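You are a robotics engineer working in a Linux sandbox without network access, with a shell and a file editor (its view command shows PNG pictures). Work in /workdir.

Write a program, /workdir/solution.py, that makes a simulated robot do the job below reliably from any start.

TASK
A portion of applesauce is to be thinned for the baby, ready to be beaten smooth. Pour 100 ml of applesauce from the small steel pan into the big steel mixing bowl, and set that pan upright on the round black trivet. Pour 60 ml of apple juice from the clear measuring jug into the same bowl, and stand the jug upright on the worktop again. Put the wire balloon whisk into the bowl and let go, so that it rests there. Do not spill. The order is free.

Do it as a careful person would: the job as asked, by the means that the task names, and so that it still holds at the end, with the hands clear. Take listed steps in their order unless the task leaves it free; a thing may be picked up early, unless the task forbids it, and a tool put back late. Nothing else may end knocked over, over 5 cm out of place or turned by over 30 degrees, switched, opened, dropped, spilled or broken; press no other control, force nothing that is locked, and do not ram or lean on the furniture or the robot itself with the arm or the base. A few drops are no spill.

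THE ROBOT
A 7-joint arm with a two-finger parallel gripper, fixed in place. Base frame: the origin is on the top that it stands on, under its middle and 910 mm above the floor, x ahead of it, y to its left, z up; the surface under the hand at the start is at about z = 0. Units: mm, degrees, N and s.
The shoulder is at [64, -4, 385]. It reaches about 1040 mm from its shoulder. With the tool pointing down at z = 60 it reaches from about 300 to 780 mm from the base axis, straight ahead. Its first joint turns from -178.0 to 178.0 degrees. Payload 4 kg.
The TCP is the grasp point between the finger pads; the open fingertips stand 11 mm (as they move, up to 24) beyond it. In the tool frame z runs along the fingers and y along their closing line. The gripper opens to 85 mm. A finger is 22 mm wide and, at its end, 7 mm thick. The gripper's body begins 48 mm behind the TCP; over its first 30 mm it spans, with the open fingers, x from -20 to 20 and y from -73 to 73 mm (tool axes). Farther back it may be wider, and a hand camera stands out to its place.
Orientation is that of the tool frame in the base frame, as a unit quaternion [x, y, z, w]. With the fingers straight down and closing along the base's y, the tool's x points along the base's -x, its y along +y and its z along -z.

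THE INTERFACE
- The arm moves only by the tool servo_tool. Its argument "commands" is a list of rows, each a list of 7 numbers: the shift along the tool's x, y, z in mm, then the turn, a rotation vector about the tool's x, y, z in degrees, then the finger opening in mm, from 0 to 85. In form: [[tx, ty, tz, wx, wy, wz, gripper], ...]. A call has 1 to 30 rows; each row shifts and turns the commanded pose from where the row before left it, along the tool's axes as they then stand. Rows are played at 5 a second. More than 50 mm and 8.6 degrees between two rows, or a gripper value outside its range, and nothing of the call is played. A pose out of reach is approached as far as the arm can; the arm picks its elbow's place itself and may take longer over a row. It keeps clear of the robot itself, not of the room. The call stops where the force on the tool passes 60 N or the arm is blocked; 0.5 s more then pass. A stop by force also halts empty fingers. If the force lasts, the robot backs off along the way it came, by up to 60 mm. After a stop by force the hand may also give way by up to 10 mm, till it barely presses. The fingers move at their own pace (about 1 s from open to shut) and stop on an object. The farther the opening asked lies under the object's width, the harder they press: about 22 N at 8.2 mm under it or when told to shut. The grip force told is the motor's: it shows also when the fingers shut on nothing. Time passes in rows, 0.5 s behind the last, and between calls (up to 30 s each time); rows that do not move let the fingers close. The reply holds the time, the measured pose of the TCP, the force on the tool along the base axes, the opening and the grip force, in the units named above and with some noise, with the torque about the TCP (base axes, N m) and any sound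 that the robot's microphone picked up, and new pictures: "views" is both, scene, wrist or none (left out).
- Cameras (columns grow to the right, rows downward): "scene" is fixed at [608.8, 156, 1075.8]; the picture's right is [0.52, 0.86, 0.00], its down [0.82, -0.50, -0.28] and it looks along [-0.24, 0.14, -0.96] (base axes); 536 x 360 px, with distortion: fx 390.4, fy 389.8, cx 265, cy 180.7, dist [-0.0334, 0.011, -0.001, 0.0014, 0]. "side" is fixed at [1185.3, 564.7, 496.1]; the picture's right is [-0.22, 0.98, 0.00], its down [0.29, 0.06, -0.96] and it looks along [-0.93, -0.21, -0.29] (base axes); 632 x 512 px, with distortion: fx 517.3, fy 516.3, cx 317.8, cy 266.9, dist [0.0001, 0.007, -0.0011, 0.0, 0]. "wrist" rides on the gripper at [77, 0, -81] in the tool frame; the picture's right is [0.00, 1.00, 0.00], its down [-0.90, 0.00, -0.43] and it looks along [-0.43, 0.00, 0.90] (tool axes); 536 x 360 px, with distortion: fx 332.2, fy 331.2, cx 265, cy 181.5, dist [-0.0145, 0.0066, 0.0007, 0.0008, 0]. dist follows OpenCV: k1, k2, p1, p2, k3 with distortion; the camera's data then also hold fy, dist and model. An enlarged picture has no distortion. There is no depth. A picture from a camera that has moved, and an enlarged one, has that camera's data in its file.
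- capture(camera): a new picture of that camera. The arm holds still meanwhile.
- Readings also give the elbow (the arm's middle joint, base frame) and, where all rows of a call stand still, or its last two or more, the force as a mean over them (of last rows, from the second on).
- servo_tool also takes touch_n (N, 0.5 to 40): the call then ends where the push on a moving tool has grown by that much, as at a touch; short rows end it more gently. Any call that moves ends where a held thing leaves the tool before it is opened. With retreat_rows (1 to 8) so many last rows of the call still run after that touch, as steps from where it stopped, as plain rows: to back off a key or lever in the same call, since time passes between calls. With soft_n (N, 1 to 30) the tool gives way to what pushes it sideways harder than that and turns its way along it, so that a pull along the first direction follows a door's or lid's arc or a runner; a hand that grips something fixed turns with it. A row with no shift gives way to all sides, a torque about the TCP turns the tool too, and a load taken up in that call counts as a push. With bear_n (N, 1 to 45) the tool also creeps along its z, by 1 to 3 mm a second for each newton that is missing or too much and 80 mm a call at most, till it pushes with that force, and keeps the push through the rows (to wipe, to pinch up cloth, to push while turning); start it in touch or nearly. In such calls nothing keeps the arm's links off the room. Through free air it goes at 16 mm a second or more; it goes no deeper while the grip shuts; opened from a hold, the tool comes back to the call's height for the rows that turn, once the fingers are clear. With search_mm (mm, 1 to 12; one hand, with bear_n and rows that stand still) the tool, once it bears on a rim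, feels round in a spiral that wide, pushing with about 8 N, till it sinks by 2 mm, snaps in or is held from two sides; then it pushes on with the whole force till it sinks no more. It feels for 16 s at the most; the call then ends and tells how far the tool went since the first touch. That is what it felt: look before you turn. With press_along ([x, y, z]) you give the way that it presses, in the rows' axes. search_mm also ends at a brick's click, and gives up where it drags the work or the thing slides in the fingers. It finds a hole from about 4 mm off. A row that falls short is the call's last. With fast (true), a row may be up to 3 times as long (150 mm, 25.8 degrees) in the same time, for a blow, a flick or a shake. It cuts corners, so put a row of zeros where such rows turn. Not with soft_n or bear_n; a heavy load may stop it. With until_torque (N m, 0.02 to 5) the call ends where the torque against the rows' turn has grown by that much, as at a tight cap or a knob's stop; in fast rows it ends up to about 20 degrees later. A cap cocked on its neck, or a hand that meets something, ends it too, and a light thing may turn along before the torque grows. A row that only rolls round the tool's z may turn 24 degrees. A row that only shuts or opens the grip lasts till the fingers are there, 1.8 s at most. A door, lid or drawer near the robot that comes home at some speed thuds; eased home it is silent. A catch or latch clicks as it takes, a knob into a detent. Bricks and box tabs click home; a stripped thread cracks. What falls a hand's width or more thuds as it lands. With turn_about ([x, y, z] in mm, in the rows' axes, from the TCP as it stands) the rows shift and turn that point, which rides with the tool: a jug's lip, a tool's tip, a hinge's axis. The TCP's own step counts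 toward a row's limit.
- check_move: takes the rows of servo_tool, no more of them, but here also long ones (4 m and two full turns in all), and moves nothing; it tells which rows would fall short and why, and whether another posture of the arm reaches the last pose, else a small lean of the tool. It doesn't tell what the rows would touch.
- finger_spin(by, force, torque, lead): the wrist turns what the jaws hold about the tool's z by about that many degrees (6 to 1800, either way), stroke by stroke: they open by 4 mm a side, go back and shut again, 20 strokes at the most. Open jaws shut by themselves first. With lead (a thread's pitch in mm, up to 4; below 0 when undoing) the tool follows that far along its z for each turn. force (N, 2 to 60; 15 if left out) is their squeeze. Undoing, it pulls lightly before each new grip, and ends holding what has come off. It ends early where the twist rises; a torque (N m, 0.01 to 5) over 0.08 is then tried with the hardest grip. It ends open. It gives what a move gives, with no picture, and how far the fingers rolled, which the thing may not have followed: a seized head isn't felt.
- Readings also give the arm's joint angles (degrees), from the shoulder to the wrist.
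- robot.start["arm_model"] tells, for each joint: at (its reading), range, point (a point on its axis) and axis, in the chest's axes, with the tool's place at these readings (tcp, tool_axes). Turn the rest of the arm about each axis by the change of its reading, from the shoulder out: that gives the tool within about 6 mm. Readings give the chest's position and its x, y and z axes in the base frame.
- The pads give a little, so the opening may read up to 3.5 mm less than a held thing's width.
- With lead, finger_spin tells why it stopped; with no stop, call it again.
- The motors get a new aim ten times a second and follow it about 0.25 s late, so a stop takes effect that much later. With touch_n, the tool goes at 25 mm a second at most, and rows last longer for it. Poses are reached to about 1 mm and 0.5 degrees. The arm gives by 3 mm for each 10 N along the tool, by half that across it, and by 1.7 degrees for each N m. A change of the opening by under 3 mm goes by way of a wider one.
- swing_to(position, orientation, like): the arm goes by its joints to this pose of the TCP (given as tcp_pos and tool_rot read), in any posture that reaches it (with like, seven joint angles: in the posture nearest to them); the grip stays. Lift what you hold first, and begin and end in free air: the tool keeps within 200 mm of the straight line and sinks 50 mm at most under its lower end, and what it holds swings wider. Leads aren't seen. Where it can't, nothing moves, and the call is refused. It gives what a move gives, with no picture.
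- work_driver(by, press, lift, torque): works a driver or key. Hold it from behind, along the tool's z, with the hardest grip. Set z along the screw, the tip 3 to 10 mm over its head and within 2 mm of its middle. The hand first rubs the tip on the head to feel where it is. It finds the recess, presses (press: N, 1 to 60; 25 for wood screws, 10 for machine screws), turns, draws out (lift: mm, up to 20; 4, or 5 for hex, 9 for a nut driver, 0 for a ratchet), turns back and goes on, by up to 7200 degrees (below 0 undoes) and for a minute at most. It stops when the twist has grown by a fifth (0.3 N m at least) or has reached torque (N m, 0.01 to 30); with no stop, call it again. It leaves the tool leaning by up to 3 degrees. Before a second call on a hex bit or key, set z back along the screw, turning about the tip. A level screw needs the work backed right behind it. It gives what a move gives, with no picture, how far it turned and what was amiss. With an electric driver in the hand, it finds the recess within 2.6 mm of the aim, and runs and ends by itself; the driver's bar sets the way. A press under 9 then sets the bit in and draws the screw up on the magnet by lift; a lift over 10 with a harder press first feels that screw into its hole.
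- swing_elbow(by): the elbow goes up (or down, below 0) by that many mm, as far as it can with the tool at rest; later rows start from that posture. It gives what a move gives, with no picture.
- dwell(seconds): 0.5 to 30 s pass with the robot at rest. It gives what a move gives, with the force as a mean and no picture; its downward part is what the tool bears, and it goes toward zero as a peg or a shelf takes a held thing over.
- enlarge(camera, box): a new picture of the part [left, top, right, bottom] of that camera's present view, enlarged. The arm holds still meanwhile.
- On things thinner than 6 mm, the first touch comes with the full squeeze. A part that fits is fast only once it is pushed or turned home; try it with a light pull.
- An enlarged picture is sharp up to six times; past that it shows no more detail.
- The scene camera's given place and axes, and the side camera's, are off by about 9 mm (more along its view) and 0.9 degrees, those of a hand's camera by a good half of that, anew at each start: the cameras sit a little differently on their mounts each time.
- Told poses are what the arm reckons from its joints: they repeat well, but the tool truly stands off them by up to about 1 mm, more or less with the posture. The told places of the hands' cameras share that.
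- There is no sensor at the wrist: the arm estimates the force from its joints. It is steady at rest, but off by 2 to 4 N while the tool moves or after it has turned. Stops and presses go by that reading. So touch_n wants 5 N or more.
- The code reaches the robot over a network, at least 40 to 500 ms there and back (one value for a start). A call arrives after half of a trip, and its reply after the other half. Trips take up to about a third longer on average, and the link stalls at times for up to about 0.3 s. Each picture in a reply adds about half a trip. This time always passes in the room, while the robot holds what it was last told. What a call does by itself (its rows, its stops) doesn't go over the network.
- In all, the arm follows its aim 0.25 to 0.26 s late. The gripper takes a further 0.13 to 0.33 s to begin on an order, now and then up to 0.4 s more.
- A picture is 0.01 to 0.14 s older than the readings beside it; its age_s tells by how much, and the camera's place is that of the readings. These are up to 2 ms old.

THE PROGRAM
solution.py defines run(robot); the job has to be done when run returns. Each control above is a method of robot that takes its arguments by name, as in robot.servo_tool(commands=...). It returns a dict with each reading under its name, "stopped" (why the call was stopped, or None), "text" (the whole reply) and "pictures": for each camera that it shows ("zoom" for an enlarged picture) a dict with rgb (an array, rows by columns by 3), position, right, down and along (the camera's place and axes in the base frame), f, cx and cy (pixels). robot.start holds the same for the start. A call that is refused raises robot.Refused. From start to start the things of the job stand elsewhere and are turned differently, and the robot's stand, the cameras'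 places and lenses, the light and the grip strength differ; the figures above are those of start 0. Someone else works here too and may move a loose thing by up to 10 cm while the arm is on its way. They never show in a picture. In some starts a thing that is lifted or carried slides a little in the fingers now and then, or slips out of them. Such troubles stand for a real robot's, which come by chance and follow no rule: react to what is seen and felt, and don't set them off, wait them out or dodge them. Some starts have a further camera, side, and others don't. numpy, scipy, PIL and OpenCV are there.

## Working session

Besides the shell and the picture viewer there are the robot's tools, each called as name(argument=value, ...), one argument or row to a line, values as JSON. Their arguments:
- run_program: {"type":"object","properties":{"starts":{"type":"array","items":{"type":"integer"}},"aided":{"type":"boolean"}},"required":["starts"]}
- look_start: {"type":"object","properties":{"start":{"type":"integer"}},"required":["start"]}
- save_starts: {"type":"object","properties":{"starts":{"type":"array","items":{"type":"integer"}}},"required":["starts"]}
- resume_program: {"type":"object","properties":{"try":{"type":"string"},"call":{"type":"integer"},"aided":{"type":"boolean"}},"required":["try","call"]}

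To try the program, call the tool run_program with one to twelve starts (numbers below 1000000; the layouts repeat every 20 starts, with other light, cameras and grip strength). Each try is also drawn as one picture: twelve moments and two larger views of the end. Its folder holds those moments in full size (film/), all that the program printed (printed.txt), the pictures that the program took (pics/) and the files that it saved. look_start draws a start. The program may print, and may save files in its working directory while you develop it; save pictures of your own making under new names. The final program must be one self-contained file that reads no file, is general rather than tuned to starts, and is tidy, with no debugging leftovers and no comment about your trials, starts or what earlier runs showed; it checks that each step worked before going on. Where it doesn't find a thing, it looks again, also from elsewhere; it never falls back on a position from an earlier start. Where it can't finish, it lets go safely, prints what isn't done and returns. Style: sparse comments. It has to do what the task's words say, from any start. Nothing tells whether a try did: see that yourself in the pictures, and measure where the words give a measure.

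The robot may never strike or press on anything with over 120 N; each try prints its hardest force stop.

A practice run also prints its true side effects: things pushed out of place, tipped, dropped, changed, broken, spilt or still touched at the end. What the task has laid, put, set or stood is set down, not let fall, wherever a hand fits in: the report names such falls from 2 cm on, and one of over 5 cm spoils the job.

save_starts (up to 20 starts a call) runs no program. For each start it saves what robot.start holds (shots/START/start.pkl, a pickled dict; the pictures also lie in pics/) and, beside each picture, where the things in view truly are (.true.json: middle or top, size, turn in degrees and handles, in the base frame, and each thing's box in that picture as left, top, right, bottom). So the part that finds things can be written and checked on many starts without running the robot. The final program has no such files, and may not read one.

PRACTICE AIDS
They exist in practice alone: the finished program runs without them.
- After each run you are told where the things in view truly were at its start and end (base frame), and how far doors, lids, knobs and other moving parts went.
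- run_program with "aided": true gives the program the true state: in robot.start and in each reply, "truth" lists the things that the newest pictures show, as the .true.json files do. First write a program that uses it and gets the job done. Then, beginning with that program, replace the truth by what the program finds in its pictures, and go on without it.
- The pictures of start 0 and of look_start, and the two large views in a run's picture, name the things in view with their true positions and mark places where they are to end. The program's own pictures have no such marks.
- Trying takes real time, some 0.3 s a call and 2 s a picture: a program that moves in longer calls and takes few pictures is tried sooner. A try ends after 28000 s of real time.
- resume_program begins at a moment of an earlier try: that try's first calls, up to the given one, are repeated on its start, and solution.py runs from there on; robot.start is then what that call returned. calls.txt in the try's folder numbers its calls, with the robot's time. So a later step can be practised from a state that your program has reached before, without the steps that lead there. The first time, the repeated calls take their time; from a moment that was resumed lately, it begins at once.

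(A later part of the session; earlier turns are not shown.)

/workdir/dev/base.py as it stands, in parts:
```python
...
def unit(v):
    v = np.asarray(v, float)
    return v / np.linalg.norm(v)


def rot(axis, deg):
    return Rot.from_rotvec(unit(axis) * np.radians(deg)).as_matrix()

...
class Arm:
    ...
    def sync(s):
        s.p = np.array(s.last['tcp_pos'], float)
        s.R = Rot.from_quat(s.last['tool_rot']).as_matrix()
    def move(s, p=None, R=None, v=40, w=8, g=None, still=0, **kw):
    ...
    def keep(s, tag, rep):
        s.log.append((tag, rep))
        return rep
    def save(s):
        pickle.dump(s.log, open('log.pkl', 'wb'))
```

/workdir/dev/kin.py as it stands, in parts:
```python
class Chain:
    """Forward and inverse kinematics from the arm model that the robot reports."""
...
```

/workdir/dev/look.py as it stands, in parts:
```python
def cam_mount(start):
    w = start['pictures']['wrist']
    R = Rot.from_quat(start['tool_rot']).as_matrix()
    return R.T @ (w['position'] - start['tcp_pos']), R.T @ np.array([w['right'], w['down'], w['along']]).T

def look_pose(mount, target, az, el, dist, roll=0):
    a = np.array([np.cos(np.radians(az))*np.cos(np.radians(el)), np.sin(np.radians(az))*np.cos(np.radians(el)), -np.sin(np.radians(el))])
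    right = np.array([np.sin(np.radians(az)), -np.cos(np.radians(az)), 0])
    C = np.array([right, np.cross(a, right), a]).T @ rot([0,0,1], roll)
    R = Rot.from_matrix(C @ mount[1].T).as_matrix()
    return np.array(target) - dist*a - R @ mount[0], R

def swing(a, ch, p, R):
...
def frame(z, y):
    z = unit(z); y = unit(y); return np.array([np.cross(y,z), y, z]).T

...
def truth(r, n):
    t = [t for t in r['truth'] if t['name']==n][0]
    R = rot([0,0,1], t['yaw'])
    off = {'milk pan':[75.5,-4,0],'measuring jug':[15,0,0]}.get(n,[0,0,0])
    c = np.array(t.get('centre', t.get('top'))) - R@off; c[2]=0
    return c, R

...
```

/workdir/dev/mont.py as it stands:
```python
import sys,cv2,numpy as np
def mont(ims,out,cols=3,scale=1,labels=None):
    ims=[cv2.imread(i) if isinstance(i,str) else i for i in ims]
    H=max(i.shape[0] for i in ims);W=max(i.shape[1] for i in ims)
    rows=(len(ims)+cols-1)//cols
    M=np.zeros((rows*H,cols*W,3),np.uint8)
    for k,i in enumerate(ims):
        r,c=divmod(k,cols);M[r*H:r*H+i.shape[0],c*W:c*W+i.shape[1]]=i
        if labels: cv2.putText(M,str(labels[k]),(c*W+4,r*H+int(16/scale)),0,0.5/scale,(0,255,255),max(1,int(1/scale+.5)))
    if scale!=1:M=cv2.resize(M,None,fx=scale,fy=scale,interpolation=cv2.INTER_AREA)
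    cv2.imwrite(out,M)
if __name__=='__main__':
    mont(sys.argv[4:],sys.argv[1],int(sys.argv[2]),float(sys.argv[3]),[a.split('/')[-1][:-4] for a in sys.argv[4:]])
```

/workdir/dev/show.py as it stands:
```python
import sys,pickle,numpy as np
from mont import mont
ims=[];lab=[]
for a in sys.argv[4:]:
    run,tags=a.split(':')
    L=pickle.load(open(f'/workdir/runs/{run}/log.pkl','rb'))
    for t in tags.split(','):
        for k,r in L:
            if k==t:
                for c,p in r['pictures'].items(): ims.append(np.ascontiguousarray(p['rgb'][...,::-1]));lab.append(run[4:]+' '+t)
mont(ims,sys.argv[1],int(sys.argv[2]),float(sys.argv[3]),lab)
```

run_program(
  starts=[0,13],
  aided=true,
)

```text
start 0: the program ran to its end; ended at 72 s after 30 calls; force stops 0; side effects: none; picture: runs/007_start0/film.png
truly, at the start (base frame, mm): milk pan middle [447.0, 140.0, 49.0], turned -167.0 degrees; steel mixing bowl middle [310.0, 390.0, 63.0], turned -90.0 degrees; trivet top [130.0, 610.0, 18.0], turned -90.0 degrees; measuring jug middle [368.0, 718.0, 73.0], turned 52.0 degrees; main worktop top [110.0, 114.0, 0.0], turned -90.0 degrees; whisk middle [510.0, 420.0, 27.0], turned -90.0 degrees; blender plug middle [220.0, 53.0, 69.0], turned 180.0 degrees
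truly, at the end (base frame, mm): milk pan middle [447.0, 140.0, 49.0], turned -167.0 degrees; steel mixing bowl middle [310.0, 390.0, 63.0], turned -90.0 degrees; trivet top [130.0, 610.0, 18.0], turned -90.0 degrees; measuring jug middle [368.0, 718.0, 73.0], turned 52.0 degrees; main worktop top [110.0, 114.0, 0.0], turned -90.0 degrees; whisk middle [510.0, 420.0, 27.0], turned -90.0 degrees; blender plug middle [220.0, 53.0, 69.0], turned 180.0 degrees

start 13: the program ran to its end; ended at 75 s after 36 calls; force stops 0; side effects: measuring jug tipped; measuring jug is still touched; picture: runs/007_start13/film.png
truly, at the start (base frame, mm): milk pan middle [442.0, 47.0, 49.0], turned -136.0 degrees; steel mixing bowl middle [310.0, 390.0, 63.0], turned -90.0 degrees; trivet top [210.0, 641.0, 18.0], turned -96.0 degrees; measuring jug middle [424.0, 704.0, 73.0], turned -89.0 degrees; main worktop top [110.0, 114.0, 0.0], turned -90.0 degrees; whisk middle [510.0, 420.0, 27.0], turned -90.0 degrees; blender rotor middle [157.0, 346.0, 32.0], turned to 0.0 degrees (shut 0.0, open 360.0)
truly, at the end (base frame, mm): milk pan middle [442.0, 47.0, 49.0], turned -136.0 degrees; steel mixing bowl middle [307.0, 390.0, 63.0], turned -87.0 degrees; trivet top [210.0, 641.0, 18.0], turned -96.0 degrees; measuring jug middle [515.0, 235.0, 168.0], turned -55.0 degrees; main worktop top [110.0, 114.0, 0.0], turned -90.0 degrees; whisk middle [510.0, 420.0, 27.0], turned -90.0 degrees; blender plug middle [220.0, 53.0, 69.0], turned 180.0 degrees; blender rotor middle [157.0, 346.0, 32.0], turned to 0.0 degrees (shut 0.0, open 360.0)
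truly, parts that move: blender rotor turns from 0 (shut) to 360 (open) degrees: 0 at the start, 0 to 0 on the way, 0 at the end; front right burner knob turns from 0 (shut) to 245 (open) degrees: 230 at the start, 230 to 230 on the way, 230 at the end; back right burner knob turns from 0 (shut) to 245 (open) degrees: 0 at the start, 0 to 0 on the way, 0 at the end
```

```bash
cd /workdir; for d in runs/007*; do echo $d; sed -e "s/'foot.*\]\]}//" -e "s/'//g" -e 's/T \[[^]]*\]//' $d/out.txt; done
```

```text
runs/007_start0
wall 1797976357.19879
0 1 [1.23, -1.03, -0.28] [0.01, 0.25, 0.11]
0 4 [1.48, -1.05, -0.23] [-0.05, 0.16, 0.06]
0 4 [1.54, -0.95, -0.13] [-0.06, 0.07, 0.01]
1 1 [-1.1, -2.37, -0.45] [0.45, -0.16, 0.05]
1 4 [-0.79, -2.3, -0.23] [0.3, 0.03, 0.03]
1 4 [0.02, -2.32, 0.11] [0.44, 0.01, 0.0]
2 1 [0.97, 0.08, -1.12] [0.01, 0.44, 0.18]
2 4 [0.85, -0.02, -0.8] [-0.01, 0.21, 0.15]
2 4 [0.49, -0.15, -0.88] [-0.13, 0.13, 0.13]
3 1 [-1.73, -1.82, -1.2] [0.27, -0.2, -0.1]
3 4 [-1.82, -1.74, -1.1] [0.23, -0.17, -0.1]
3 4 [-1.83, -1.72, -0.76] [0.25, -0.07, -0.17]
4 1 [-0.79, -3.2, -0.66] [0.33, -0.01, 0.04]
4 4 [-0.93, -3.32, -0.43] [0.24, -0.04, -0.06]
4 4 [-1.13, -2.94, -0.31] [0.25, -0.11, -0.04]
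wall 1797976437.705228
runs/007_start13
wall 1797976348.1304398
swing [ 44.  42.   0.  90. -68.  34. 101.] [44.3, 42.2, 0.4, 89.3, -67.9, 34.4, 101.1] 4.3 None [-0.4 -0.1  0.2]
shut 9.2 [425.3, 629.0, 120.2] F [-1.39, 1.11, -0.19]  gap 21.7 25.3 [42.3, 61.1, -10.1, 83.4, -84.6, 21.9, 123.3] None [{centre: [424.0, 704.0, 73.0], yaw: -89.0, tilt: 0, ] []
weak 10.9 [425.3, 629.1, 120.2] F [-0.56, 0.67, -0.75]  gap 21.7 15.9 [42.3, 61.1, -10.1, 83.4, -84.6, 21.8, 123.3] None [{centre: [424.0, 704.0, 73.0], yaw: -89.0, tilt: 0, ] []
lift 13.6 [425.1, 628.6, 149.7] F [-2.1, 1.0, -1.97]  gap 21.7 15.3 [43.4, 57.6, -8.2, 84.0, -80.3, 23.3, 117.1] None [{centre: [424.0, 692.0, 85.0], yaw: -90.0, tilt: 13, ] []
lift 19.9 [425.5, 629.4, 150.3] F [0.1, 2.26, -4.6]  gap 21.7 25.4 [44.3, 57.4, -6.6, 83.8, -80.6, 24.4, 116.4] None [{centre: [424.0, 701.0, 97.0], yaw: -90.0, tilt: 4, ] []
over 26.9 [408.4, 245.6, 270.3] F [-0.9, 1.1, -5.1]  gap 21.7 25.8 [10.5, 37.9, 4.5, 98.6, -43.6, 74.6, 142.2] None [{centre: [370.0, 303.0, 213.0], yaw: -56.0, tilt: 7, ] []
t30 30.0 [402.8, 252.6, 352.8] F [0.1, 0.1, -4.2]  gap 21.7 25.5 [32.7, 19.9, 10.1, 94.5, -19.5, 70.0, 108.8] None [{centre: [388.0, 276.0, 266.0], yaw: -56.0, tilt: 40, ] []
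t60 34.6 [374.8, 294.7, 386.7] F [-0.98, 0.01, -3.84]  gap 21.7 25.4 [62.8, 20.7, 14.0, 86.9, 9.8, 76.9, 72.4] None [{centre: [389.0, 274.0, 296.0], yaw: -56.0, tilt: 73, ] []
t62 39.4 [371.9, 297.8, 325.0] F [-1.42, -1.79, -1.15]  gap 21.7 26.1 [64.0, 24.6, 13.1, 93.6, 11.7, 67.6, 67.8] None [{centre: [389.0, 275.0, 235.0], yaw: -57.0, tilt: 75, ] []
t64 42.1 [368.8, 301.9, 328.1] F [0.48, 0.06, -1.58]  gap 21.7 25.8 [65.9, 25.2, 13.3, 92.6, 13.3, 69.2, 65.7] None [{centre: [387.0, 276.0, 239.0], yaw: -57.0, tilt: 77, ] []
t66 44.8 [366.4, 306.0, 331.7] F [0.4, -0.38, -0.28]  gap 21.7 25.4 [67.5, 26.2, 13.5, 91.1, 14.6, 71.3, 63.9] None [{centre: [386.0, 277.0, 244.0], yaw: -57.0, tilt: 79, ] []
t68 47.5 [362.9, 310.5, 334.8] F [0.6, -0.45, -0.25]  gap 21.7 25.5 [69.1, 26.9, 13.6, 90.0, 15.8, 73.0, 62.2] None [{centre: [385.0, 279.0, 249.0], yaw: -57.0, tilt: 81, ] []
t70 50.3 [360.1, 315.4, 337.6] F [2.57, -0.58, -2.07]  gap 21.7 26.1 [70.8, 27.8, 13.8, 88.8, 17.0, 74.7, 60.4] None [{centre: [384.0, 282.0, 253.0], yaw: -59.0, tilt: 83, ] []
t72 53.2 [356.7, 319.7, 340.2] F [-1.4, -0.33, -1.36]  gap 21.7 26.0 [72.3, 29.0, 13.9, 87.3, 18.1, 76.9, 59.0] None [{centre: [382.0, 284.0, 257.0], yaw: -57.0, tilt: 85, ] []
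t74 56.4 [353.9, 324.0, 342.5] F [0.35, 0.78, -1.05]  gap 21.7 26.0 [73.9, 30.0, 14.1, 86.3, 19.3, 78.3, 57.3] None [{centre: [381.0, 286.0, 261.0], yaw: -64.0, tilt: 87, ] []
t76 59.4 [350.2, 329.8, 344.1] F [1.99, -0.61, 0.3]  gap 21.7 25.7 [75.3, 31.5, 14.2, 84.5, 20.2, 80.7, 56.3] None [{centre: [379.0, 289.0, 264.0], yaw: -61.0, tilt: 89, ] []
t78 62.6 [346.4, 334.1, 346.2] F [0.77, 0.23, 0.86]  gap 21.7 25.8 [76.8, 32.5, 14.4, 83.4, 21.1, 82.2, 54.8] None [{centre: [376.0, 291.0, 268.0], yaw: 150.0, tilt: 91, ] []
t60 65.8 [376.4, 291.9, 321.4] F [-0.85, 1.02, -0.95]  gap 21.7 25.7 [62.5, 24.0, 13.7, 94.7, 10.2, 66.0, 70.2] None [{centre: [391.0, 271.0, 231.0], yaw: -57.0, tilt: 73, ] []
back 73.1 [421.6, 226.8, 256.3] F [1.91, -0.1, 1.98]  gap 21.7 25.9 [8.9, 40.0, 5.2, 97.0, -42.3, 74.9, 143.6] None [{centre: [417.0, 234.0, 169.0], yaw: -55.0, tilt: 55, ] []
wall 1797976756.3761594
```

View /workdir/tmp/a.png

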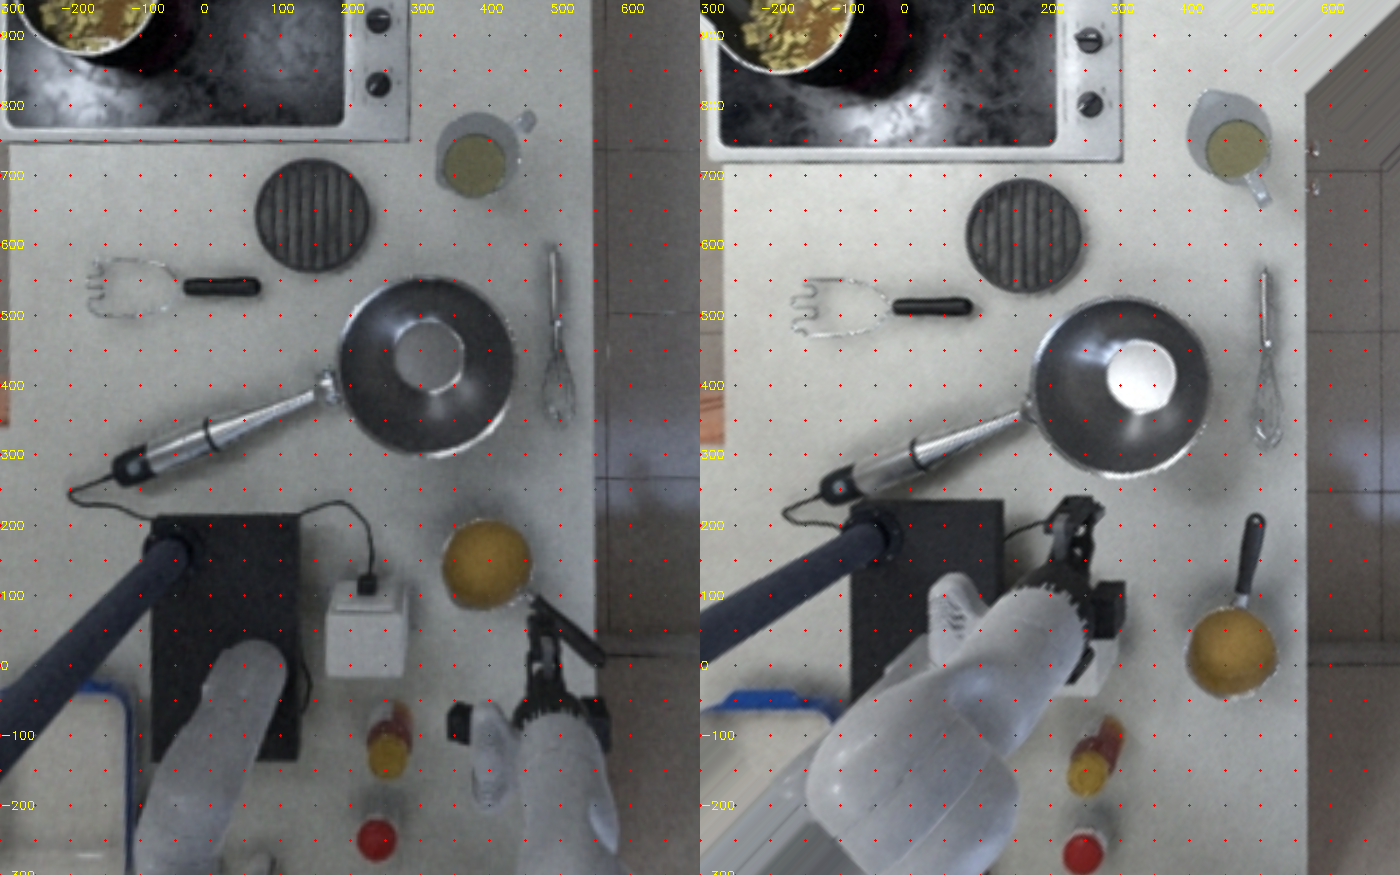

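```bash
cd /workdir; python3 dev/show.py tmp/a.png 4 0.75 007_start13:pre,shut,l3,over,w60,w62,w64,w68,s70,b60,back,end 005_start4:jshut,jl3;  python3 dev/show.py tmp/b.png 3 0.8 007_start13:d72 005_start4:jsz,sz
```

```text
(no output)
```

View /workdir/tmp/a.png

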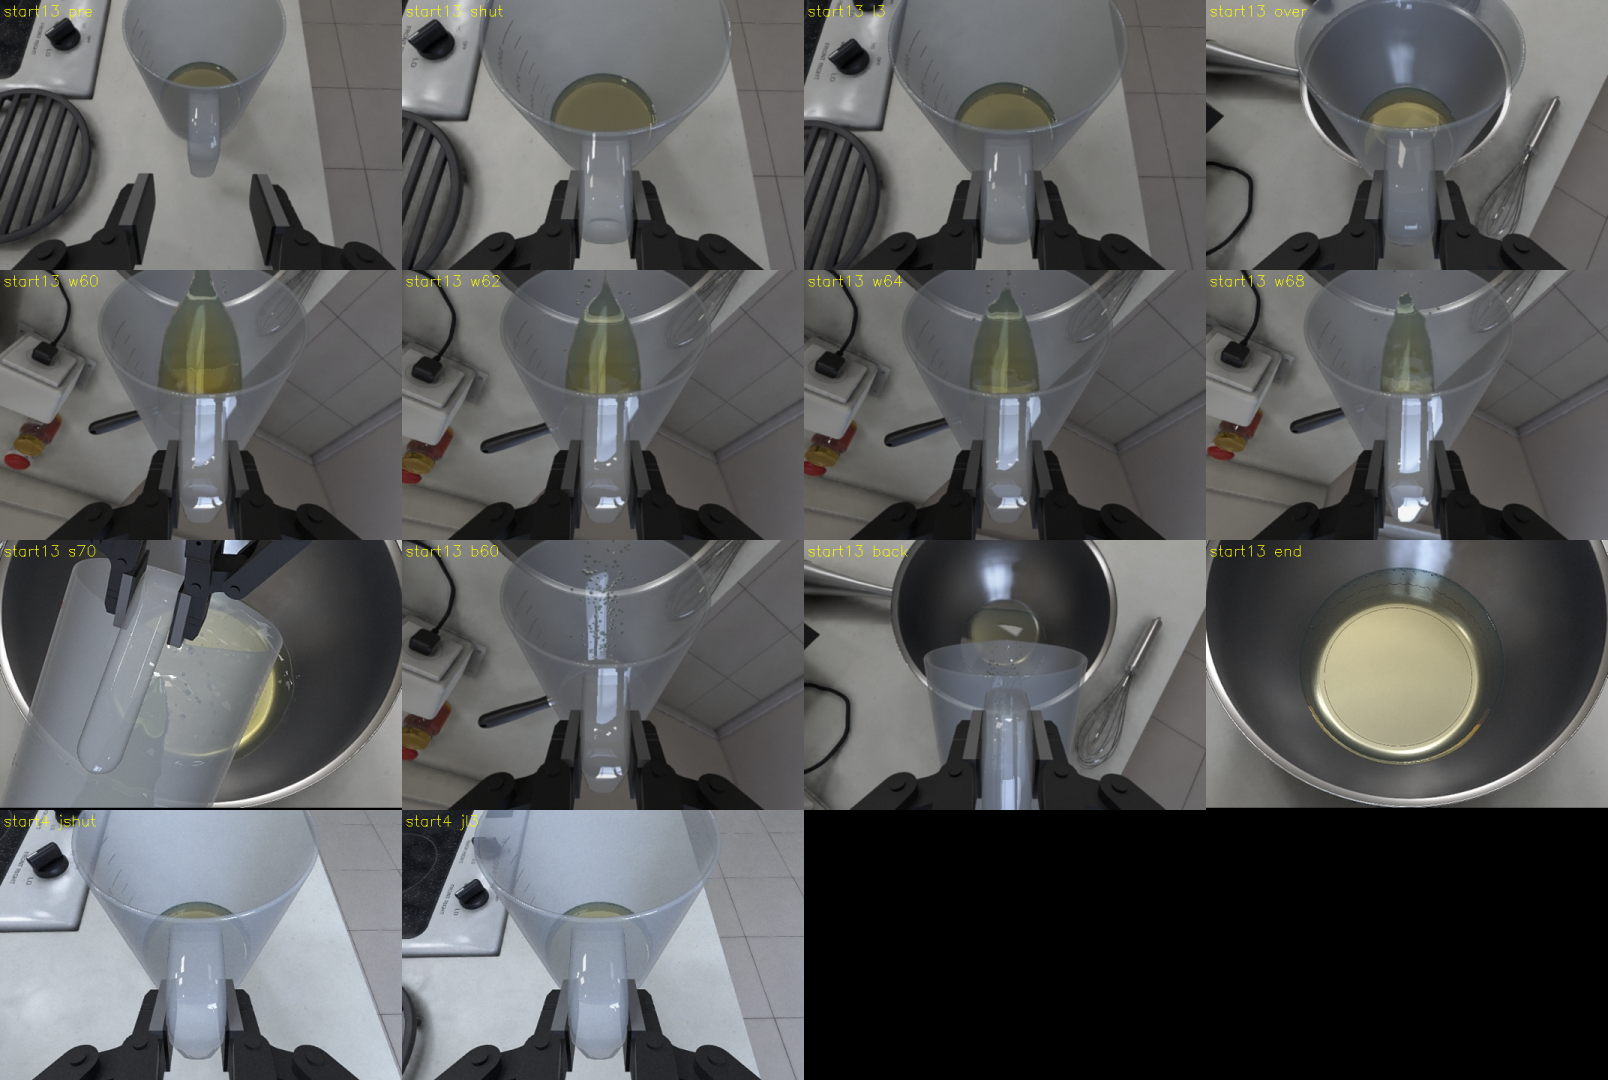

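View /workdir/tmp/b.png

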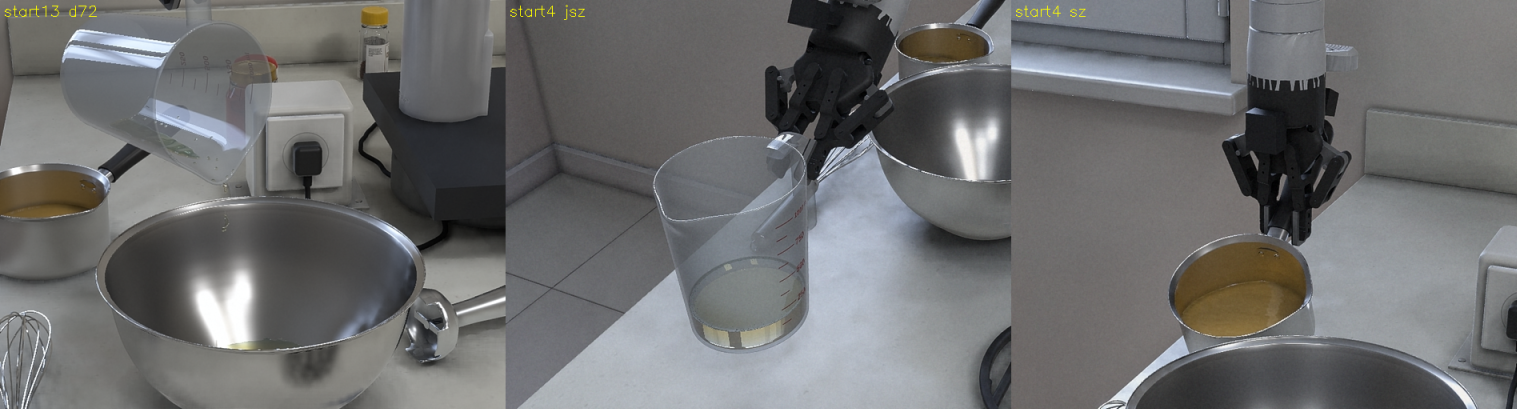

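```bash
cd /workdir; cat dev/base.py dev/kin.py dev/view.py dev/look.py - > solution.py <<'EOF'
import time, sys
def run(robot):
    sys.stdout = open('out.txt','w')
    t0=time.time()
    a = Arm(robot); ch = Chain(robot.start); a.keep('start', robot.start); m = cam_mount(robot.start)
    n='measuring jug'
    def look(tag, t, el, dist, zoom=None, daz=0, views='wrist'):
        az = np.degrees(np.arctan2(t[1], t[0]-60))+daz
        p, R = look_pose(m, t, az, el, dist, 180)
        a.keep(tag, a.move(p, R, v=48, still=1, views=views))
        if zoom:
            w,h = 268/zoom, 180/zoom
            a.keep(tag+'z', robot.enlarge(camera='wrist', box=[265-w,181-h,265+w,181+h]))
    T = {t['name']:np.array(t.get('centre',t.get('top'))) for t in robot.start['truth']}
    look('bowl', T['steel mixing bowl'], 72, 500, daz=-25)
    look('pan', T['milk pan'], 80, 400, 1.3, views='both')
    look('whisk', T['whisk'], 68, 380, 1.4)
    look('triv', T['trivet'], 70, 480, daz=15)
    look('jug', T[n], 50, 400, 1.8, daz=-20)
    look('jugb', T[n], 42, 400, 1.8, daz=25)
    yaw = [t for t in a.last['truth'] if t['name']==n][0]['yaw']
    if -135<yaw<-55:
        first=True
        for pitch,x,z in [(58,98.4,104.7),(46,99.4,109),(60,80.5,128),(72,76.5,128),(78,96.5,108),(58,95,112)]:
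            c, Rp = truth(a.last, n)
            R = Rp @ rot([0,1,0],90-pitch) @ frame([0,0,-1],[0,1,0]); p = c + Rp @ [x,0,z]
            if first:
                if not swing(a, ch, p-R[:,2]*70+[0,0,120], R): break
            a.move(p-R[:,2]*25, R, g=45); a.move(p, v=20)
            if first:
                f=a.move(g=0, still=2)['grip_force']; print('full',f)
            first=False
            a.move(g=21.7-8.2*18.5/f, still=3)
            r=a.keep(f'g{pitch}_{x}',a.move(p+[0,0,25], v=6, still=8, views='wrist'))
            t=[t for t in r['truth'] if t['name']==n]
            print(pitch,x,z,r['grip_force'],r['finger_gap'],[(k['tilt'],k['foot_top_z']) for k in t], (p+[0,0,25]-r['tcp_pos']).round())
            a.move(p, v=8); a.move(g=45, still=1)
            if not t: break
    a.save()
    print('wall', round(t0)%10000, round(time.time())%10000); sys.stdout.close()
EOF
```

```text
(no output)
```

run_program(
  starts=[1,24,9,11,33,16,3,5,7,8,15,19],
  aided=true,
)

```text
start 1: the program ran to its end; ended at 89 s after 48 calls; force stops 0; side effects: none; picture: runs/008_start1/film.png
truly, at the start (base frame, mm): milk pan middle [428.0, 18.0, 49.0], turned 25.0 degrees; steel mixing bowl middle [310.0, 390.0, 63.0], turned -90.0 degrees; trivet top [130.0, 610.0, 18.0], turned -90.0 degrees; measuring jug middle [410.0, 690.0, 73.0], turned -103.0 degrees; main worktop top [110.0, 114.0, 0.0], turned -90.0 degrees; whisk middle [503.0, 397.0, 27.0], turned -80.0 degrees; blender plug middle [220.0, 53.0, 69.0], turned 180.0 degrees
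truly, at the end (base frame, mm): milk pan middle [428.0, 18.0, 49.0], turned 25.0 degrees; steel mixing bowl middle [310.0, 390.0, 63.0], turned -90.0 degrees; trivet top [130.0, 610.0, 18.0], turned -90.0 degrees; measuring jug middle [411.0, 687.0, 73.0], turned -103.0 degrees; whisk middle [503.0, 397.0, 27.0], turned -80.0 degrees; front right burner knob middle [234.0, 815.0, 16.0], turned to 230.0 degrees (shut 0.0, open 245.0); trivet middle [130.0, 610.0, 9.0], turned -90.0 degrees; back right burner knob middle [234.0, 915.0, 16.0], turned to 0.0 degrees (shut 0.0, open 245.0); potato masher middle [-76.0, 500.0, 29.0], turned -90.0 degrees
truly, parts that move: front right burner knob turns from 0 (shut) to 245 (open) degrees: 230 at the start, 230 to 230 on the way, 230 at the end; back right burner knob turns from 0 (shut) to 245 (open) degrees: 0 at the start, 0 to 0 on the way, 0 at the end

start 24: the program ran to its end; ended at 94 s after 48 calls; force stops 0; side effects: none; picture: runs/008_start24/film.png
truly, at the start (base frame, mm): milk pan middle [476.0, 49.0, 49.0], turned -94.0 degrees; steel mixing bowl middle [310.0, 390.0, 63.0], turned -90.0 degrees; trivet top [130.0, 610.0, 18.0], turned -90.0 degrees; measuring jug middle [409.0, 678.0, 73.0], turned -91.0 degrees; main worktop top [110.0, 114.0, 0.0], turned -90.0 degrees; whisk middle [510.0, 420.0, 27.0], turned -90.0 degrees; hand blender middle [-9.0, 279.0, 30.0], turned 112.0 degrees; blender button middle [-130.0, 231.0, 58.0], slid to -0.0 (shut 0.0, open 3.0); potato masher middle [-76.0, 500.0, 29.0], turned -90.0 degrees
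truly, at the end (base frame, mm): milk pan middle [476.0, 49.0, 49.0], turned -94.0 degrees; steel mixing bowl middle [310.0, 390.0, 63.0], turned -90.0 degrees; trivet top [130.0, 610.0, 18.0], turned -90.0 degrees; measuring jug middle [407.0, 672.0, 73.0], turned -91.0 degrees; main worktop top [110.0, 114.0, 0.0], turned -90.0 degrees; whisk middle [510.0, 420.0, 27.0], turned -90.0 degrees; trivet middle [130.0, 610.0, 9.0], turned -90.0 degrees; front right burner knob middle [234.0, 815.0, 16.0], turned to 230.0 degrees (shut 0.0, open 245.0); back right burner knob middle [234.0, 915.0, 16.0], turned to 0.0 degrees (shut 0.0, open 245.0)
truly, parts that move: blender button slides from 0 (shut) to 3 (open) mm: -0 at the start, -0 to -0 on the way, -0 at the end; front right burner knob turns from 0 (shut) to 245 (open) degrees: 230 at the start, 230 to 230 on the way, 230 at the end; back right burner knob turns from 0 (shut) to 245 (open) degrees: 0 at the start, 0 to 0 on the way, 0 at the end

start 9: the program ran to its end; ended at 17 s after 10 calls; force stops 0; side effects: none; picture: runs/008_start9/film.png
truly, at the start (base frame, mm): milk pan middle [474.0, 58.0, 49.0], turned 79.0 degrees; steel mixing bowl middle [310.0, 390.0, 63.0], turned -90.0 degrees; trivet top [130.0, 610.0, 18.0], turned -90.0 degrees; measuring jug middle [472.0, 726.0, 73.0], turned -62.0 degrees; main worktop top [110.0, 114.0, 0.0], turned -90.0 degrees; whisk middle [510.0, 420.0, 27.0], turned -90.0 degrees
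truly, at the end (base frame, mm): milk pan middle [474.0, 58.0, 49.0], turned 79.0 degrees; steel mixing bowl middle [310.0, 390.0, 63.0], turned -90.0 degrees; trivet top [130.0, 610.0, 18.0], turned -90.0 degrees; measuring jug middle [472.0, 726.0, 73.0], turned -62.0 degrees; main worktop top [110.0, 114.0, 0.0], turned -90.0 degrees; whisk middle [510.0, 420.0, 27.0], turned -90.0 degrees; trivet middle [130.0, 610.0, 9.0], turned -90.0 degrees; blender rotor middle [157.0, 346.0, 32.0], turned to 0.0 degrees (shut 0.0, open 360.0)
truly, parts that move: blender rotor turns from 0 (shut) to 360 (open) degrees: 0 at the start, 0 to 0 on the way, 0 at the end; front right burner knob turns from 0 (shut) to 245 (open) degrees: 230 at the start, 230 to 230 on the way, 230 at the end; back right burner knob turns from 0 (shut) to 245 (open) degrees: 0 at the start, 0 to 0 on the way, 0 at the end

start 11: the program ran to its end; ended at 97 s after 48 calls; force stops 0; side effects: none; picture: runs/008_start11/film.png
truly, at the start (base frame, mm): milk pan middle [405.0, 39.0, 49.0], turned -60.0 degrees; steel mixing bowl middle [310.0, 390.0, 63.0], turned -90.0 degrees; trivet top [130.0, 610.0, 18.0], turned -90.0 degrees; measuring jug middle [438.0, 726.0, 73.0], turned -130.0 degrees; main worktop top [110.0, 114.0, 0.0], turned -90.0 degrees; whisk middle [536.0, 391.0, 27.0], turned -86.0 degrees
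truly, at the end (base frame, mm): milk pan middle [405.0, 39.0, 49.0], turned -60.0 degrees; steel mixing bowl middle [310.0, 390.0, 63.0], turned -90.0 degrees; trivet top [130.0, 610.0, 18.0], turned -90.0 degrees; measuring jug middle [437.0, 724.0, 73.0], turned -131.0 degrees; main worktop top [110.0, 114.0, 0.0], turned -90.0 degrees; whisk middle [536.0, 391.0, 27.0], turned -86.0 degrees; front right burner knob middle [234.0, 815.0, 16.0], turned to 230.0 degrees (shut 0.0, open 245.0); trivet middle [130.0, 610.0, 9.0], turned -90.0 degrees; back right burner knob middle [234.0, 915.0, 16.0], turned to 0.0 degrees (shut 0.0, open 245.0)
truly, parts that move: front right burner knob turns from 0 (shut) to 245 (open) degrees: 230 at the start, 230 to 230 on the way, 230 at the end; back right burner knob turns from 0 (shut) to 245 (open) degrees: 0 at the start, 0 to 0 on the way, 0 at the end

start 33: the program ran to its end; ended at 91 s after 48 calls; force stops 0; side effects: none; picture: runs/008_start33/film.png
truly, at the start (base frame, mm): milk pan middle [442.0, 47.0, 49.0], turned -136.0 degrees; steel mixing bowl middle [310.0, 390.0, 63.0], turned -90.0 degrees; trivet top [210.0, 641.0, 18.0], turned -96.0 degrees; measuring jug middle [424.0, 704.0, 73.0], turned -89.0 degrees; whisk middle [510.0, 420.0, 27.0], turned -90.0 degrees
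truly, at the end (base frame, mm): milk pan middle [442.0, 47.0, 49.0], turned -136.0 degrees; steel mixing bowl middle [310.0, 390.0, 63.0], turned -90.0 degrees; trivet top [210.0, 641.0, 18.0], turned -96.0 degrees; measuring jug middle [436.0, 699.0, 73.0], turned -89.0 degrees; whisk middle [510.0, 420.0, 27.0], turned -90.0 degrees; trivet middle [210.0, 641.0, 9.0], turned -96.0 degrees; front right burner knob middle [234.0, 815.0, 16.0], turned to 230.0 degrees (shut 0.0, open 245.0); back right burner knob middle [234.0, 915.0, 16.0], turned to 0.0 degrees (shut 0.0, open 245.0)
truly, parts that move: front right burner knob turns from 0 (shut) to 245 (open) degrees: 230 at the start, 230 to 230 on the way, 230 at the end; back right burner knob turns from 0 (shut) to 245 (open) degrees: 0 at the start, 0 to 0 on the way, 0 at the end

start 16: the program ran to its end; ended at 99 s after 48 calls; force stops 0; side effects: none; picture: runs/008_start16/film.png
truly, at the start (base frame, mm): milk pan middle [422.0, 104.0, 49.0], turned -180.0 degrees; steel mixing bowl middle [310.0, 440.0, 63.0], turned -90.0 degrees; trivet top [130.0, 660.0, 18.0], turned -90.0 degrees; measuring jug middle [433.0, 741.0, 73.0], turned -111.0 degrees; main worktop top [110.0, 164.0, 0.0], turned -90.0 degrees; whisk middle [510.0, 470.0, 27.0], turned -90.0 degrees; blender plug middle [220.0, 103.0, 69.0], turned 180.0 degrees
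truly, at the end (base frame, mm): milk pan middle [422.0, 104.0, 49.0], turned -180.0 degrees; steel mixing bowl middle [310.0, 440.0, 63.0], turned -90.0 degrees; trivet top [130.0, 660.0, 18.0], turned -90.0 degrees; measuring jug middle [438.0, 735.0, 73.0], turned -112.0 degrees; main worktop top [110.0, 164.0, 0.0], turned -90.0 degrees; whisk middle [510.0, 470.0, 27.0], turned -90.0 degrees; front right burner knob middle [234.0, 865.0, 16.0], turned to 230.0 degrees (shut 0.0, open 245.0); trivet middle [130.0, 660.0, 9.0], turned -90.0 degrees; back right burner knob middle [234.0, 965.0, 16.0], turned to 0.0 degrees (shut 0.0, open 245.0)
truly, parts that move: front right burner knob turns from 0 (shut) to 245 (open) degrees: 230 at the start, 230 to 230 on the way, 230 at the end; back right burner knob turns from 0 (shut) to 245 (open) degrees: 0 at the start, 0 to 0 on the way, 0 at the end

start 3: the program ran to its end; ended at 23 s after 10 calls; force stops 0; side effects: none; picture: runs/008_start3/film.png
truly, at the start (base frame, mm): milk pan middle [457.0, -24.0, 49.0], turned -49.0 degrees; steel mixing bowl middle [310.0, 390.0, 63.0], turned -90.0 degrees; trivet top [130.0, 610.0, 18.0], turned -90.0 degrees; measuring jug middle [377.0, 716.0, 73.0], turned 4.0 degrees; main worktop top [110.0, 114.0, 0.0], turned -90.0 degrees; whisk middle [510.0, 420.0, 27.0], turned -90.0 degrees; blender plug middle [220.0, 53.0, 69.0], turned 180.0 degrees
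truly, at the end (base frame, mm): milk pan middle [457.0, -24.0, 49.0], turned -49.0 degrees; steel mixing bowl middle [310.0, 390.0, 63.0], turned -90.0 degrees; trivet top [130.0, 610.0, 18.0], turned -90.0 degrees; measuring jug middle [377.0, 716.0, 73.0], turned 4.0 degrees; main worktop top [110.0, 114.0, 0.0], turned -90.0 degrees; whisk middle [510.0, 420.0, 27.0], turned -90.0 degrees; trivet middle [130.0, 610.0, 9.0], turned -90.0 degrees; front right burner knob middle [234.0, 815.0, 16.0], turned to 230.0 degrees (shut 0.0, open 245.0)
truly, parts that move: front right burner knob turns from 0 (shut) to 245 (open) degrees: 230 at the start, 230 to 230 on the way, 230 at the end; back right burner knob turns from 0 (shut) to 245 (open) degrees: 0 at the start, 0 to 0 on the way, 0 at the end

start 5: the program ran to its end; ended at 15 s after 10 calls; force stops 0; side effects: none; picture: runs/008_start5/film.png
truly, at the start (base frame, mm): milk pan middle [457.0, 87.0, 49.0], turned -35.0 degrees; steel mixing bowl middle [310.0, 390.0, 63.0], turned -90.0 degrees; trivet top [130.0, 610.0, 18.0], turned -90.0 degrees; measuring jug middle [487.0, 684.0, 73.0], turned 61.0 degrees; whisk middle [510.0, 420.0, 27.0], turned -90.0 degrees
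truly, at the end (base frame, mm): milk pan middle [457.0, 87.0, 49.0], turned -35.0 degrees; steel mixing bowl middle [310.0, 390.0, 63.0], turned -90.0 degrees; trivet top [130.0, 610.0, 18.0], turned -90.0 degrees; measuring jug middle [487.0, 684.0, 73.0], turned 61.0 degrees; main worktop top [110.0, 114.0, 0.0], turned -90.0 degrees; whisk middle [510.0, 420.0, 27.0], turned -90.0 degrees
truly, parts that move: front right burner knob turns from 0 (shut) to 245 (open) degrees: 230 at the start, 230 to 230 on the way, 230 at the end

start 7: the program ran to its end; ended at 20 s after 10 calls; force stops 0; side effects: none; picture: runs/008_start7/film.png
truly, at the start (base frame, mm): milk pan middle [416.0, 40.0, 49.0], turned 172.0 degrees; steel mixing bowl middle [310.0, 390.0, 63.0], turned -90.0 degrees; trivet top [130.0, 610.0, 18.0], turned -90.0 degrees; measuring jug middle [355.0, 733.0, 73.0], turned 3.0 degrees; whisk middle [510.0, 420.0, 27.0], turned -90.0 degrees
truly, at the end (base frame, mm): milk pan middle [416.0, 40.0, 49.0], turned 172.0 degrees; steel mixing bowl middle [310.0, 390.0, 63.0], turned -90.0 degrees; trivet top [130.0, 610.0, 18.0], turned -90.0 degrees; measuring jug middle [355.0, 733.0, 73.0], turned 3.0 degrees; whisk middle [510.0, 420.0, 27.0], turned -90.0 degrees; trivet middle [130.0, 610.0, 9.0], turned -90.0 degrees; front right burner knob middle [234.0, 815.0, 16.0], turned to 230.0 degrees (shut 0.0, open 245.0)
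truly, parts that move: front right burner knob turns from 0 (shut) to 245 (open) degrees: 230 at the start, 230 to 230 on the way, 230 at the end; back right burner knob turns from 0 (shut) to 245 (open) degrees: 0 at the start, 0 to 0 on the way, 0 at the end

start 8: the program ran to its end; ended at 16 s after 10 calls; force stops 0; side effects: none; picture: runs/008_start8/film.png
truly, at the start (base frame, mm): milk pan middle [433.0, 136.0, 49.0], turned 155.0 degrees; steel mixing bowl middle [310.0, 440.0, 63.0], turned -90.0 degrees; trivet top [130.0, 660.0, 18.0], turned -90.0 degrees; measuring jug middle [504.0, 772.0, 73.0], turned -2.0 degrees; main worktop top [110.0, 164.0, 0.0], turned -90.0 degrees; whisk middle [510.0, 470.0, 27.0], turned -90.0 degrees
truly, at the end (base frame, mm): milk pan middle [433.0, 136.0, 49.0], turned 155.0 degrees; steel mixing bowl middle [310.0, 440.0, 63.0], turned -90.0 degrees; trivet top [130.0, 660.0, 18.0], turned -90.0 degrees; measuring jug middle [504.0, 772.0, 73.0], turned -2.0 degrees; main worktop top [110.0, 164.0, 0.0], turned -90.0 degrees; whisk middle [510.0, 470.0, 27.0], turned -90.0 degrees
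truly, parts that move: front right burner knob turns from 0 (shut) to 245 (open) degrees: 230 at the start, 230 to 230 on the way, 230 at the end; back right burner knob turns from 0 (shut) to 245 (open) degrees: 0 at the start, 0 to 0 on the way, 0 at the end

start 15: the program ran to its end; ended at 20 s after 10 calls; force stops 0; side effects: none; picture: runs/008_start15/film.png
truly, at the start (base frame, mm): milk pan middle [477.0, 3.0, 49.0], turned -101.0 degrees; steel mixing bowl middle [310.0, 390.0, 63.0], turned -90.0 degrees; trivet top [130.0, 610.0, 18.0], turned -90.0 degrees; measuring jug middle [379.0, 703.0, 73.0], turned 156.0 degrees; main worktop top [110.0, 114.0, 0.0], turned -90.0 degrees; whisk middle [544.0, 502.0, 27.0], turned -90.0 degrees; blender plug middle [220.0, 53.0, 69.0], turned 180.0 degrees
truly, at the end (base frame, mm): milk pan middle [477.0, 3.0, 49.0], turned -101.0 degrees; steel mixing bowl middle [310.0, 390.0, 63.0], turned -90.0 degrees; trivet top [130.0, 610.0, 18.0], turned -90.0 degrees; measuring jug middle [379.0, 703.0, 73.0], turned 156.0 degrees; main worktop top [110.0, 114.0, 0.0], turned -90.0 degrees; whisk middle [544.0, 502.0, 27.0], turned -90.0 degrees; trivet middle [130.0, 610.0, 9.0], turned -90.0 degrees; front right burner knob middle [234.0, 815.0, 16.0], turned to 230.0 degrees (shut 0.0, open 245.0)
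truly, parts that move: front right burner knob turns from 0 (shut) to 245 (open) degrees: 230 at the start, 230 to 230 on the way, 230 at the end; back right burner knob turns from 0 (shut) to 245 (open) degrees: 0 at the start, 0 to 0 on the way, 0 at the end

start 19: the program ran to its end; ended at 15 s after 10 calls; force stops 0; side effects: none; picture: runs/008_start19/film.png
truly, at the start (base frame, mm): milk pan middle [406.0, 128.0, 49.0], turned -65.0 degrees; steel mixing bowl middle [310.0, 440.0, 63.0], turned -90.0 degrees; trivet top [130.0, 660.0, 18.0], turned -90.0 degrees; measuring jug middle [374.0, 768.0, 73.0], turned 164.0 degrees; whisk middle [510.0, 470.0, 27.0], turned -90.0 degrees
truly, at the end (base frame, mm): milk pan middle [406.0, 128.0, 49.0], turned -65.0 degrees; steel mixing bowl middle [310.0, 440.0, 63.0], turned -90.0 degrees; trivet top [130.0, 660.0, 18.0], turned -90.0 degrees; measuring jug middle [374.0, 768.0, 73.0], turned 164.0 degrees; whisk middle [510.0, 470.0, 27.0], turned -90.0 degrees; trivet middle [130.0, 660.0, 9.0], turned -90.0 degrees; front right burner knob middle [234.0, 865.0, 16.0], turned to 230.0 degrees (shut 0.0, open 245.0)
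truly, parts that move: front right burner knob turns from 0 (shut) to 245 (open) degrees: 230 at the start, 230 to 230 on the way, 230 at the end; back right burner knob turns from 0 (shut) to 245 (open) degrees: 0 at the start, 0 to 0 on the way, 0 at the end
```

```bash
cd /workdir; for d in runs/008*; do echo $d; grep -v swing $d/out.txt; done
```

```text
runs/008_start1
full 21.7
58 98.4 104.7 22.1 21.9 [(11, [-5.0, 170.0])] [-0. -0.  0.]
46 99.4 109 22.0 21.9 [(4, [12.0, 170.0])] [1. 0. 0.]
60 80.5 128 21.4 21.6 [(0, [23.0, 169.0])] [ 0. -0.  1.]
72 76.5 128 21.7 21.6 [(0, [23.0, 170.0])] [ 0. -0.  0.]
78 96.5 108 21.4 21.9 [(11, [-5.0, 171.0])] [-0.  0. -0.]
58 95 112 21.2 21.9 [(10, [-5.0, 170.0])] [0. 0. 0.]
wall 6971 7158
runs/008_start11
full 34.4
58 98.4 104.7 21.4 22.0 [(10, [-4.0, 169.0])] [0. 1. 0.]
46 99.4 109 20.1 22.0 [(11, [-4.0, 170.0])] [1. 1. 0.]
60 80.5 128 20.3 21.6 [(1, [23.0, 170.0])] [0. 0. 0.]
72 76.5 128 19.7 21.2 [(0, [24.0, 170.0])] [1. 1. 0.]
78 96.5 108 20.2 22.0 [(11, [-5.0, 171.0])] [ 1.  0. -1.]
58 95 112 20.6 22.0 [(11, [-4.0, 170.0])] [ 1.  1. -1.]
wall 6972 7173
runs/008_start15
wall 7088 7124
runs/008_start16
full 23.8
58 98.4 104.7 14.4 22.1 [(11, [-5.0, 170.0])] [-1.  0.  0.]
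46 99.4 109 13.7 22.1 [(11, [-5.0, 170.0])] [-1.  0.  1.]
60 80.5 128 13.9 21.8 [(8, [6.0, 173.0])] [-1.  0.  1.]
72 76.5 128 14.4 21.8 [(7, [10.0, 174.0])] [-1. -0.  0.]
78 96.5 108 16.7 22.1 [(11, [-5.0, 171.0])] [-1.  0. -0.]
58 95 112 14.6 22.1 [(11, [-4.0, 170.0])] [-1.  0.  0.]
wall 7086 7279
runs/008_start19
wall 6970 7007
runs/008_start24
full 20.7
58 98.4 104.7 21.2 22.0 [(11, [-4.0, 170.0])] [0. 1. 0.]
46 99.4 109 18.6 22.0 [(11, [-5.0, 170.0])] [0. 1. 0.]
60 80.5 128 16.7 21.6 [(12, [-4.0, 176.0])] [1. 1. 0.]
72 76.5 128 16.8 21.2 [(11, [0.0, 176.0])] [0. 1. 0.]
78 96.5 108 20.8 22.0 [(11, [-5.0, 171.0])] [-0.  1. -0.]
58 95 112 20.4 22.0 [(11, [-5.0, 170.0])] [1. 1. 0.]
wall 7096 7286
runs/008_start3
wall 7028 7080
runs/008_start33
full 25.9
58 98.4 104.7 15.3 22.1 [(10, [-5.0, 170.0])] [-0. -0.  1.]
46 99.4 109 14.7 22.1 [(11, [-5.0, 170.0])] [-1. -0.  0.]
60 80.5 128 14.9 21.8 [(9, [5.0, 174.0])] [ 0. -1.  1.]
72 76.5 128 14.6 21.8 [(4, [16.0, 172.0])] [-0.  0.  0.]
78 96.5 108 15.3 22.1 [(11, [-5.0, 171.0])] [-1.  0. -1.]
58 95 112 15.5 22.1 [(11, [-4.0, 170.0])] [-0.  1.  0.]
wall 7037 7227
runs/008_start5
wall 7026 7068
runs/008_start7
wall 7028 7076
runs/008_start8
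wall 6972 7013
runs/008_start9
no ik [528.5686701  619.60980504 284.06336673]
wall 7093 7129
```

```bash
cd /workdir; cat dev/base.py dev/kin.py dev/view.py dev/look.py - > solution.py <<'EOF'
import time, sys
def run(robot):
    sys.stdout = open('out.txt','w')
    a = Arm(robot); ch = Chain(robot.start); a.keep('start', robot.start); m = cam_mount(robot.start)
    n='measuring jug'
    G1=lambda p: rot([0,1,0],90-p) @ frame([0,0,-1],[0,1,0])
    G5=lambda p: rot([1,0,0],90-p) @ frame([0,0,-1],[1,0,0])
    Z=rot([0,0,1],-38)
    def st(r):
        return [(k['tilt'],k['foot_top_z'][0]) for k in r['truth'] if k['name']==n]
    for i,(tag,Rl,loc,op) in enumerate([('E2',G1(80),[73,0,124],45),('E3',G1(70),[77,0,125],45),('G5',G5(90),[79.5,0,124],65),('G5p',G5(55),[79.5,0,122],65),('G3',G5(30),[96.5,-5,92],30),('RIM',Z@G5(45),Z@[58,0,130],30)]):
        c, Rp = truth(a.last, n)
        R = Rp @ Rl; p = c + Rp @ loc
        if i==0:
            if not swing(a, ch, p-R[:,2]*130, R): break
        a.move(p-R[:,2]*70, R, g=op); r0=st(a.move(p, v=20))
        r=a.move(g=0, still=2); f=r['grip_force']; r1=st(r)
        a.move(g=max(0,r['finger_gap']-8.2*16/f), still=3)
        r=a.keep(tag,a.move(p+[0,0,50], v=8, still=8, views='wrist'))
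        print(tag,f,r['grip_force'],r['finger_gap'],r0,r1,st(r), (p+[0,0,50]-r['tcp_pos']).round(), end=' ')
        if tag!='RIM' and st(r)[0][0]<15:
            q=p+[0,0,100]-unit([*c[:2],0])*110
            a.move(p+[0,0,170], v=20);a.move(q+[0,0,70], v=20)
            r=a.keep(tag+'t',a.move(R=rot(-Rp[:,1],45)@R, w=5, still=4, views='wrist')); print(st(r), np.degrees((Rot.from_quat(r['tool_rot'])*Rot.from_matrix(R).inv()).magnitude()).round(), end=' ')
            a.sync(); a.move(q+[0,0,70],R=R,w=6); r=a.move(p+[0,0,170], v=20); print(st(r), end=' ')
        print()
        a.move(p+[0,0,30], v=20); a.move(p, v=8); a.move(g=op, still=1); a.move(p-R[:,2]*70, views='wrist')
        a.save()
    sys.stdout.close()
EOF
```

```text
(no output)
```

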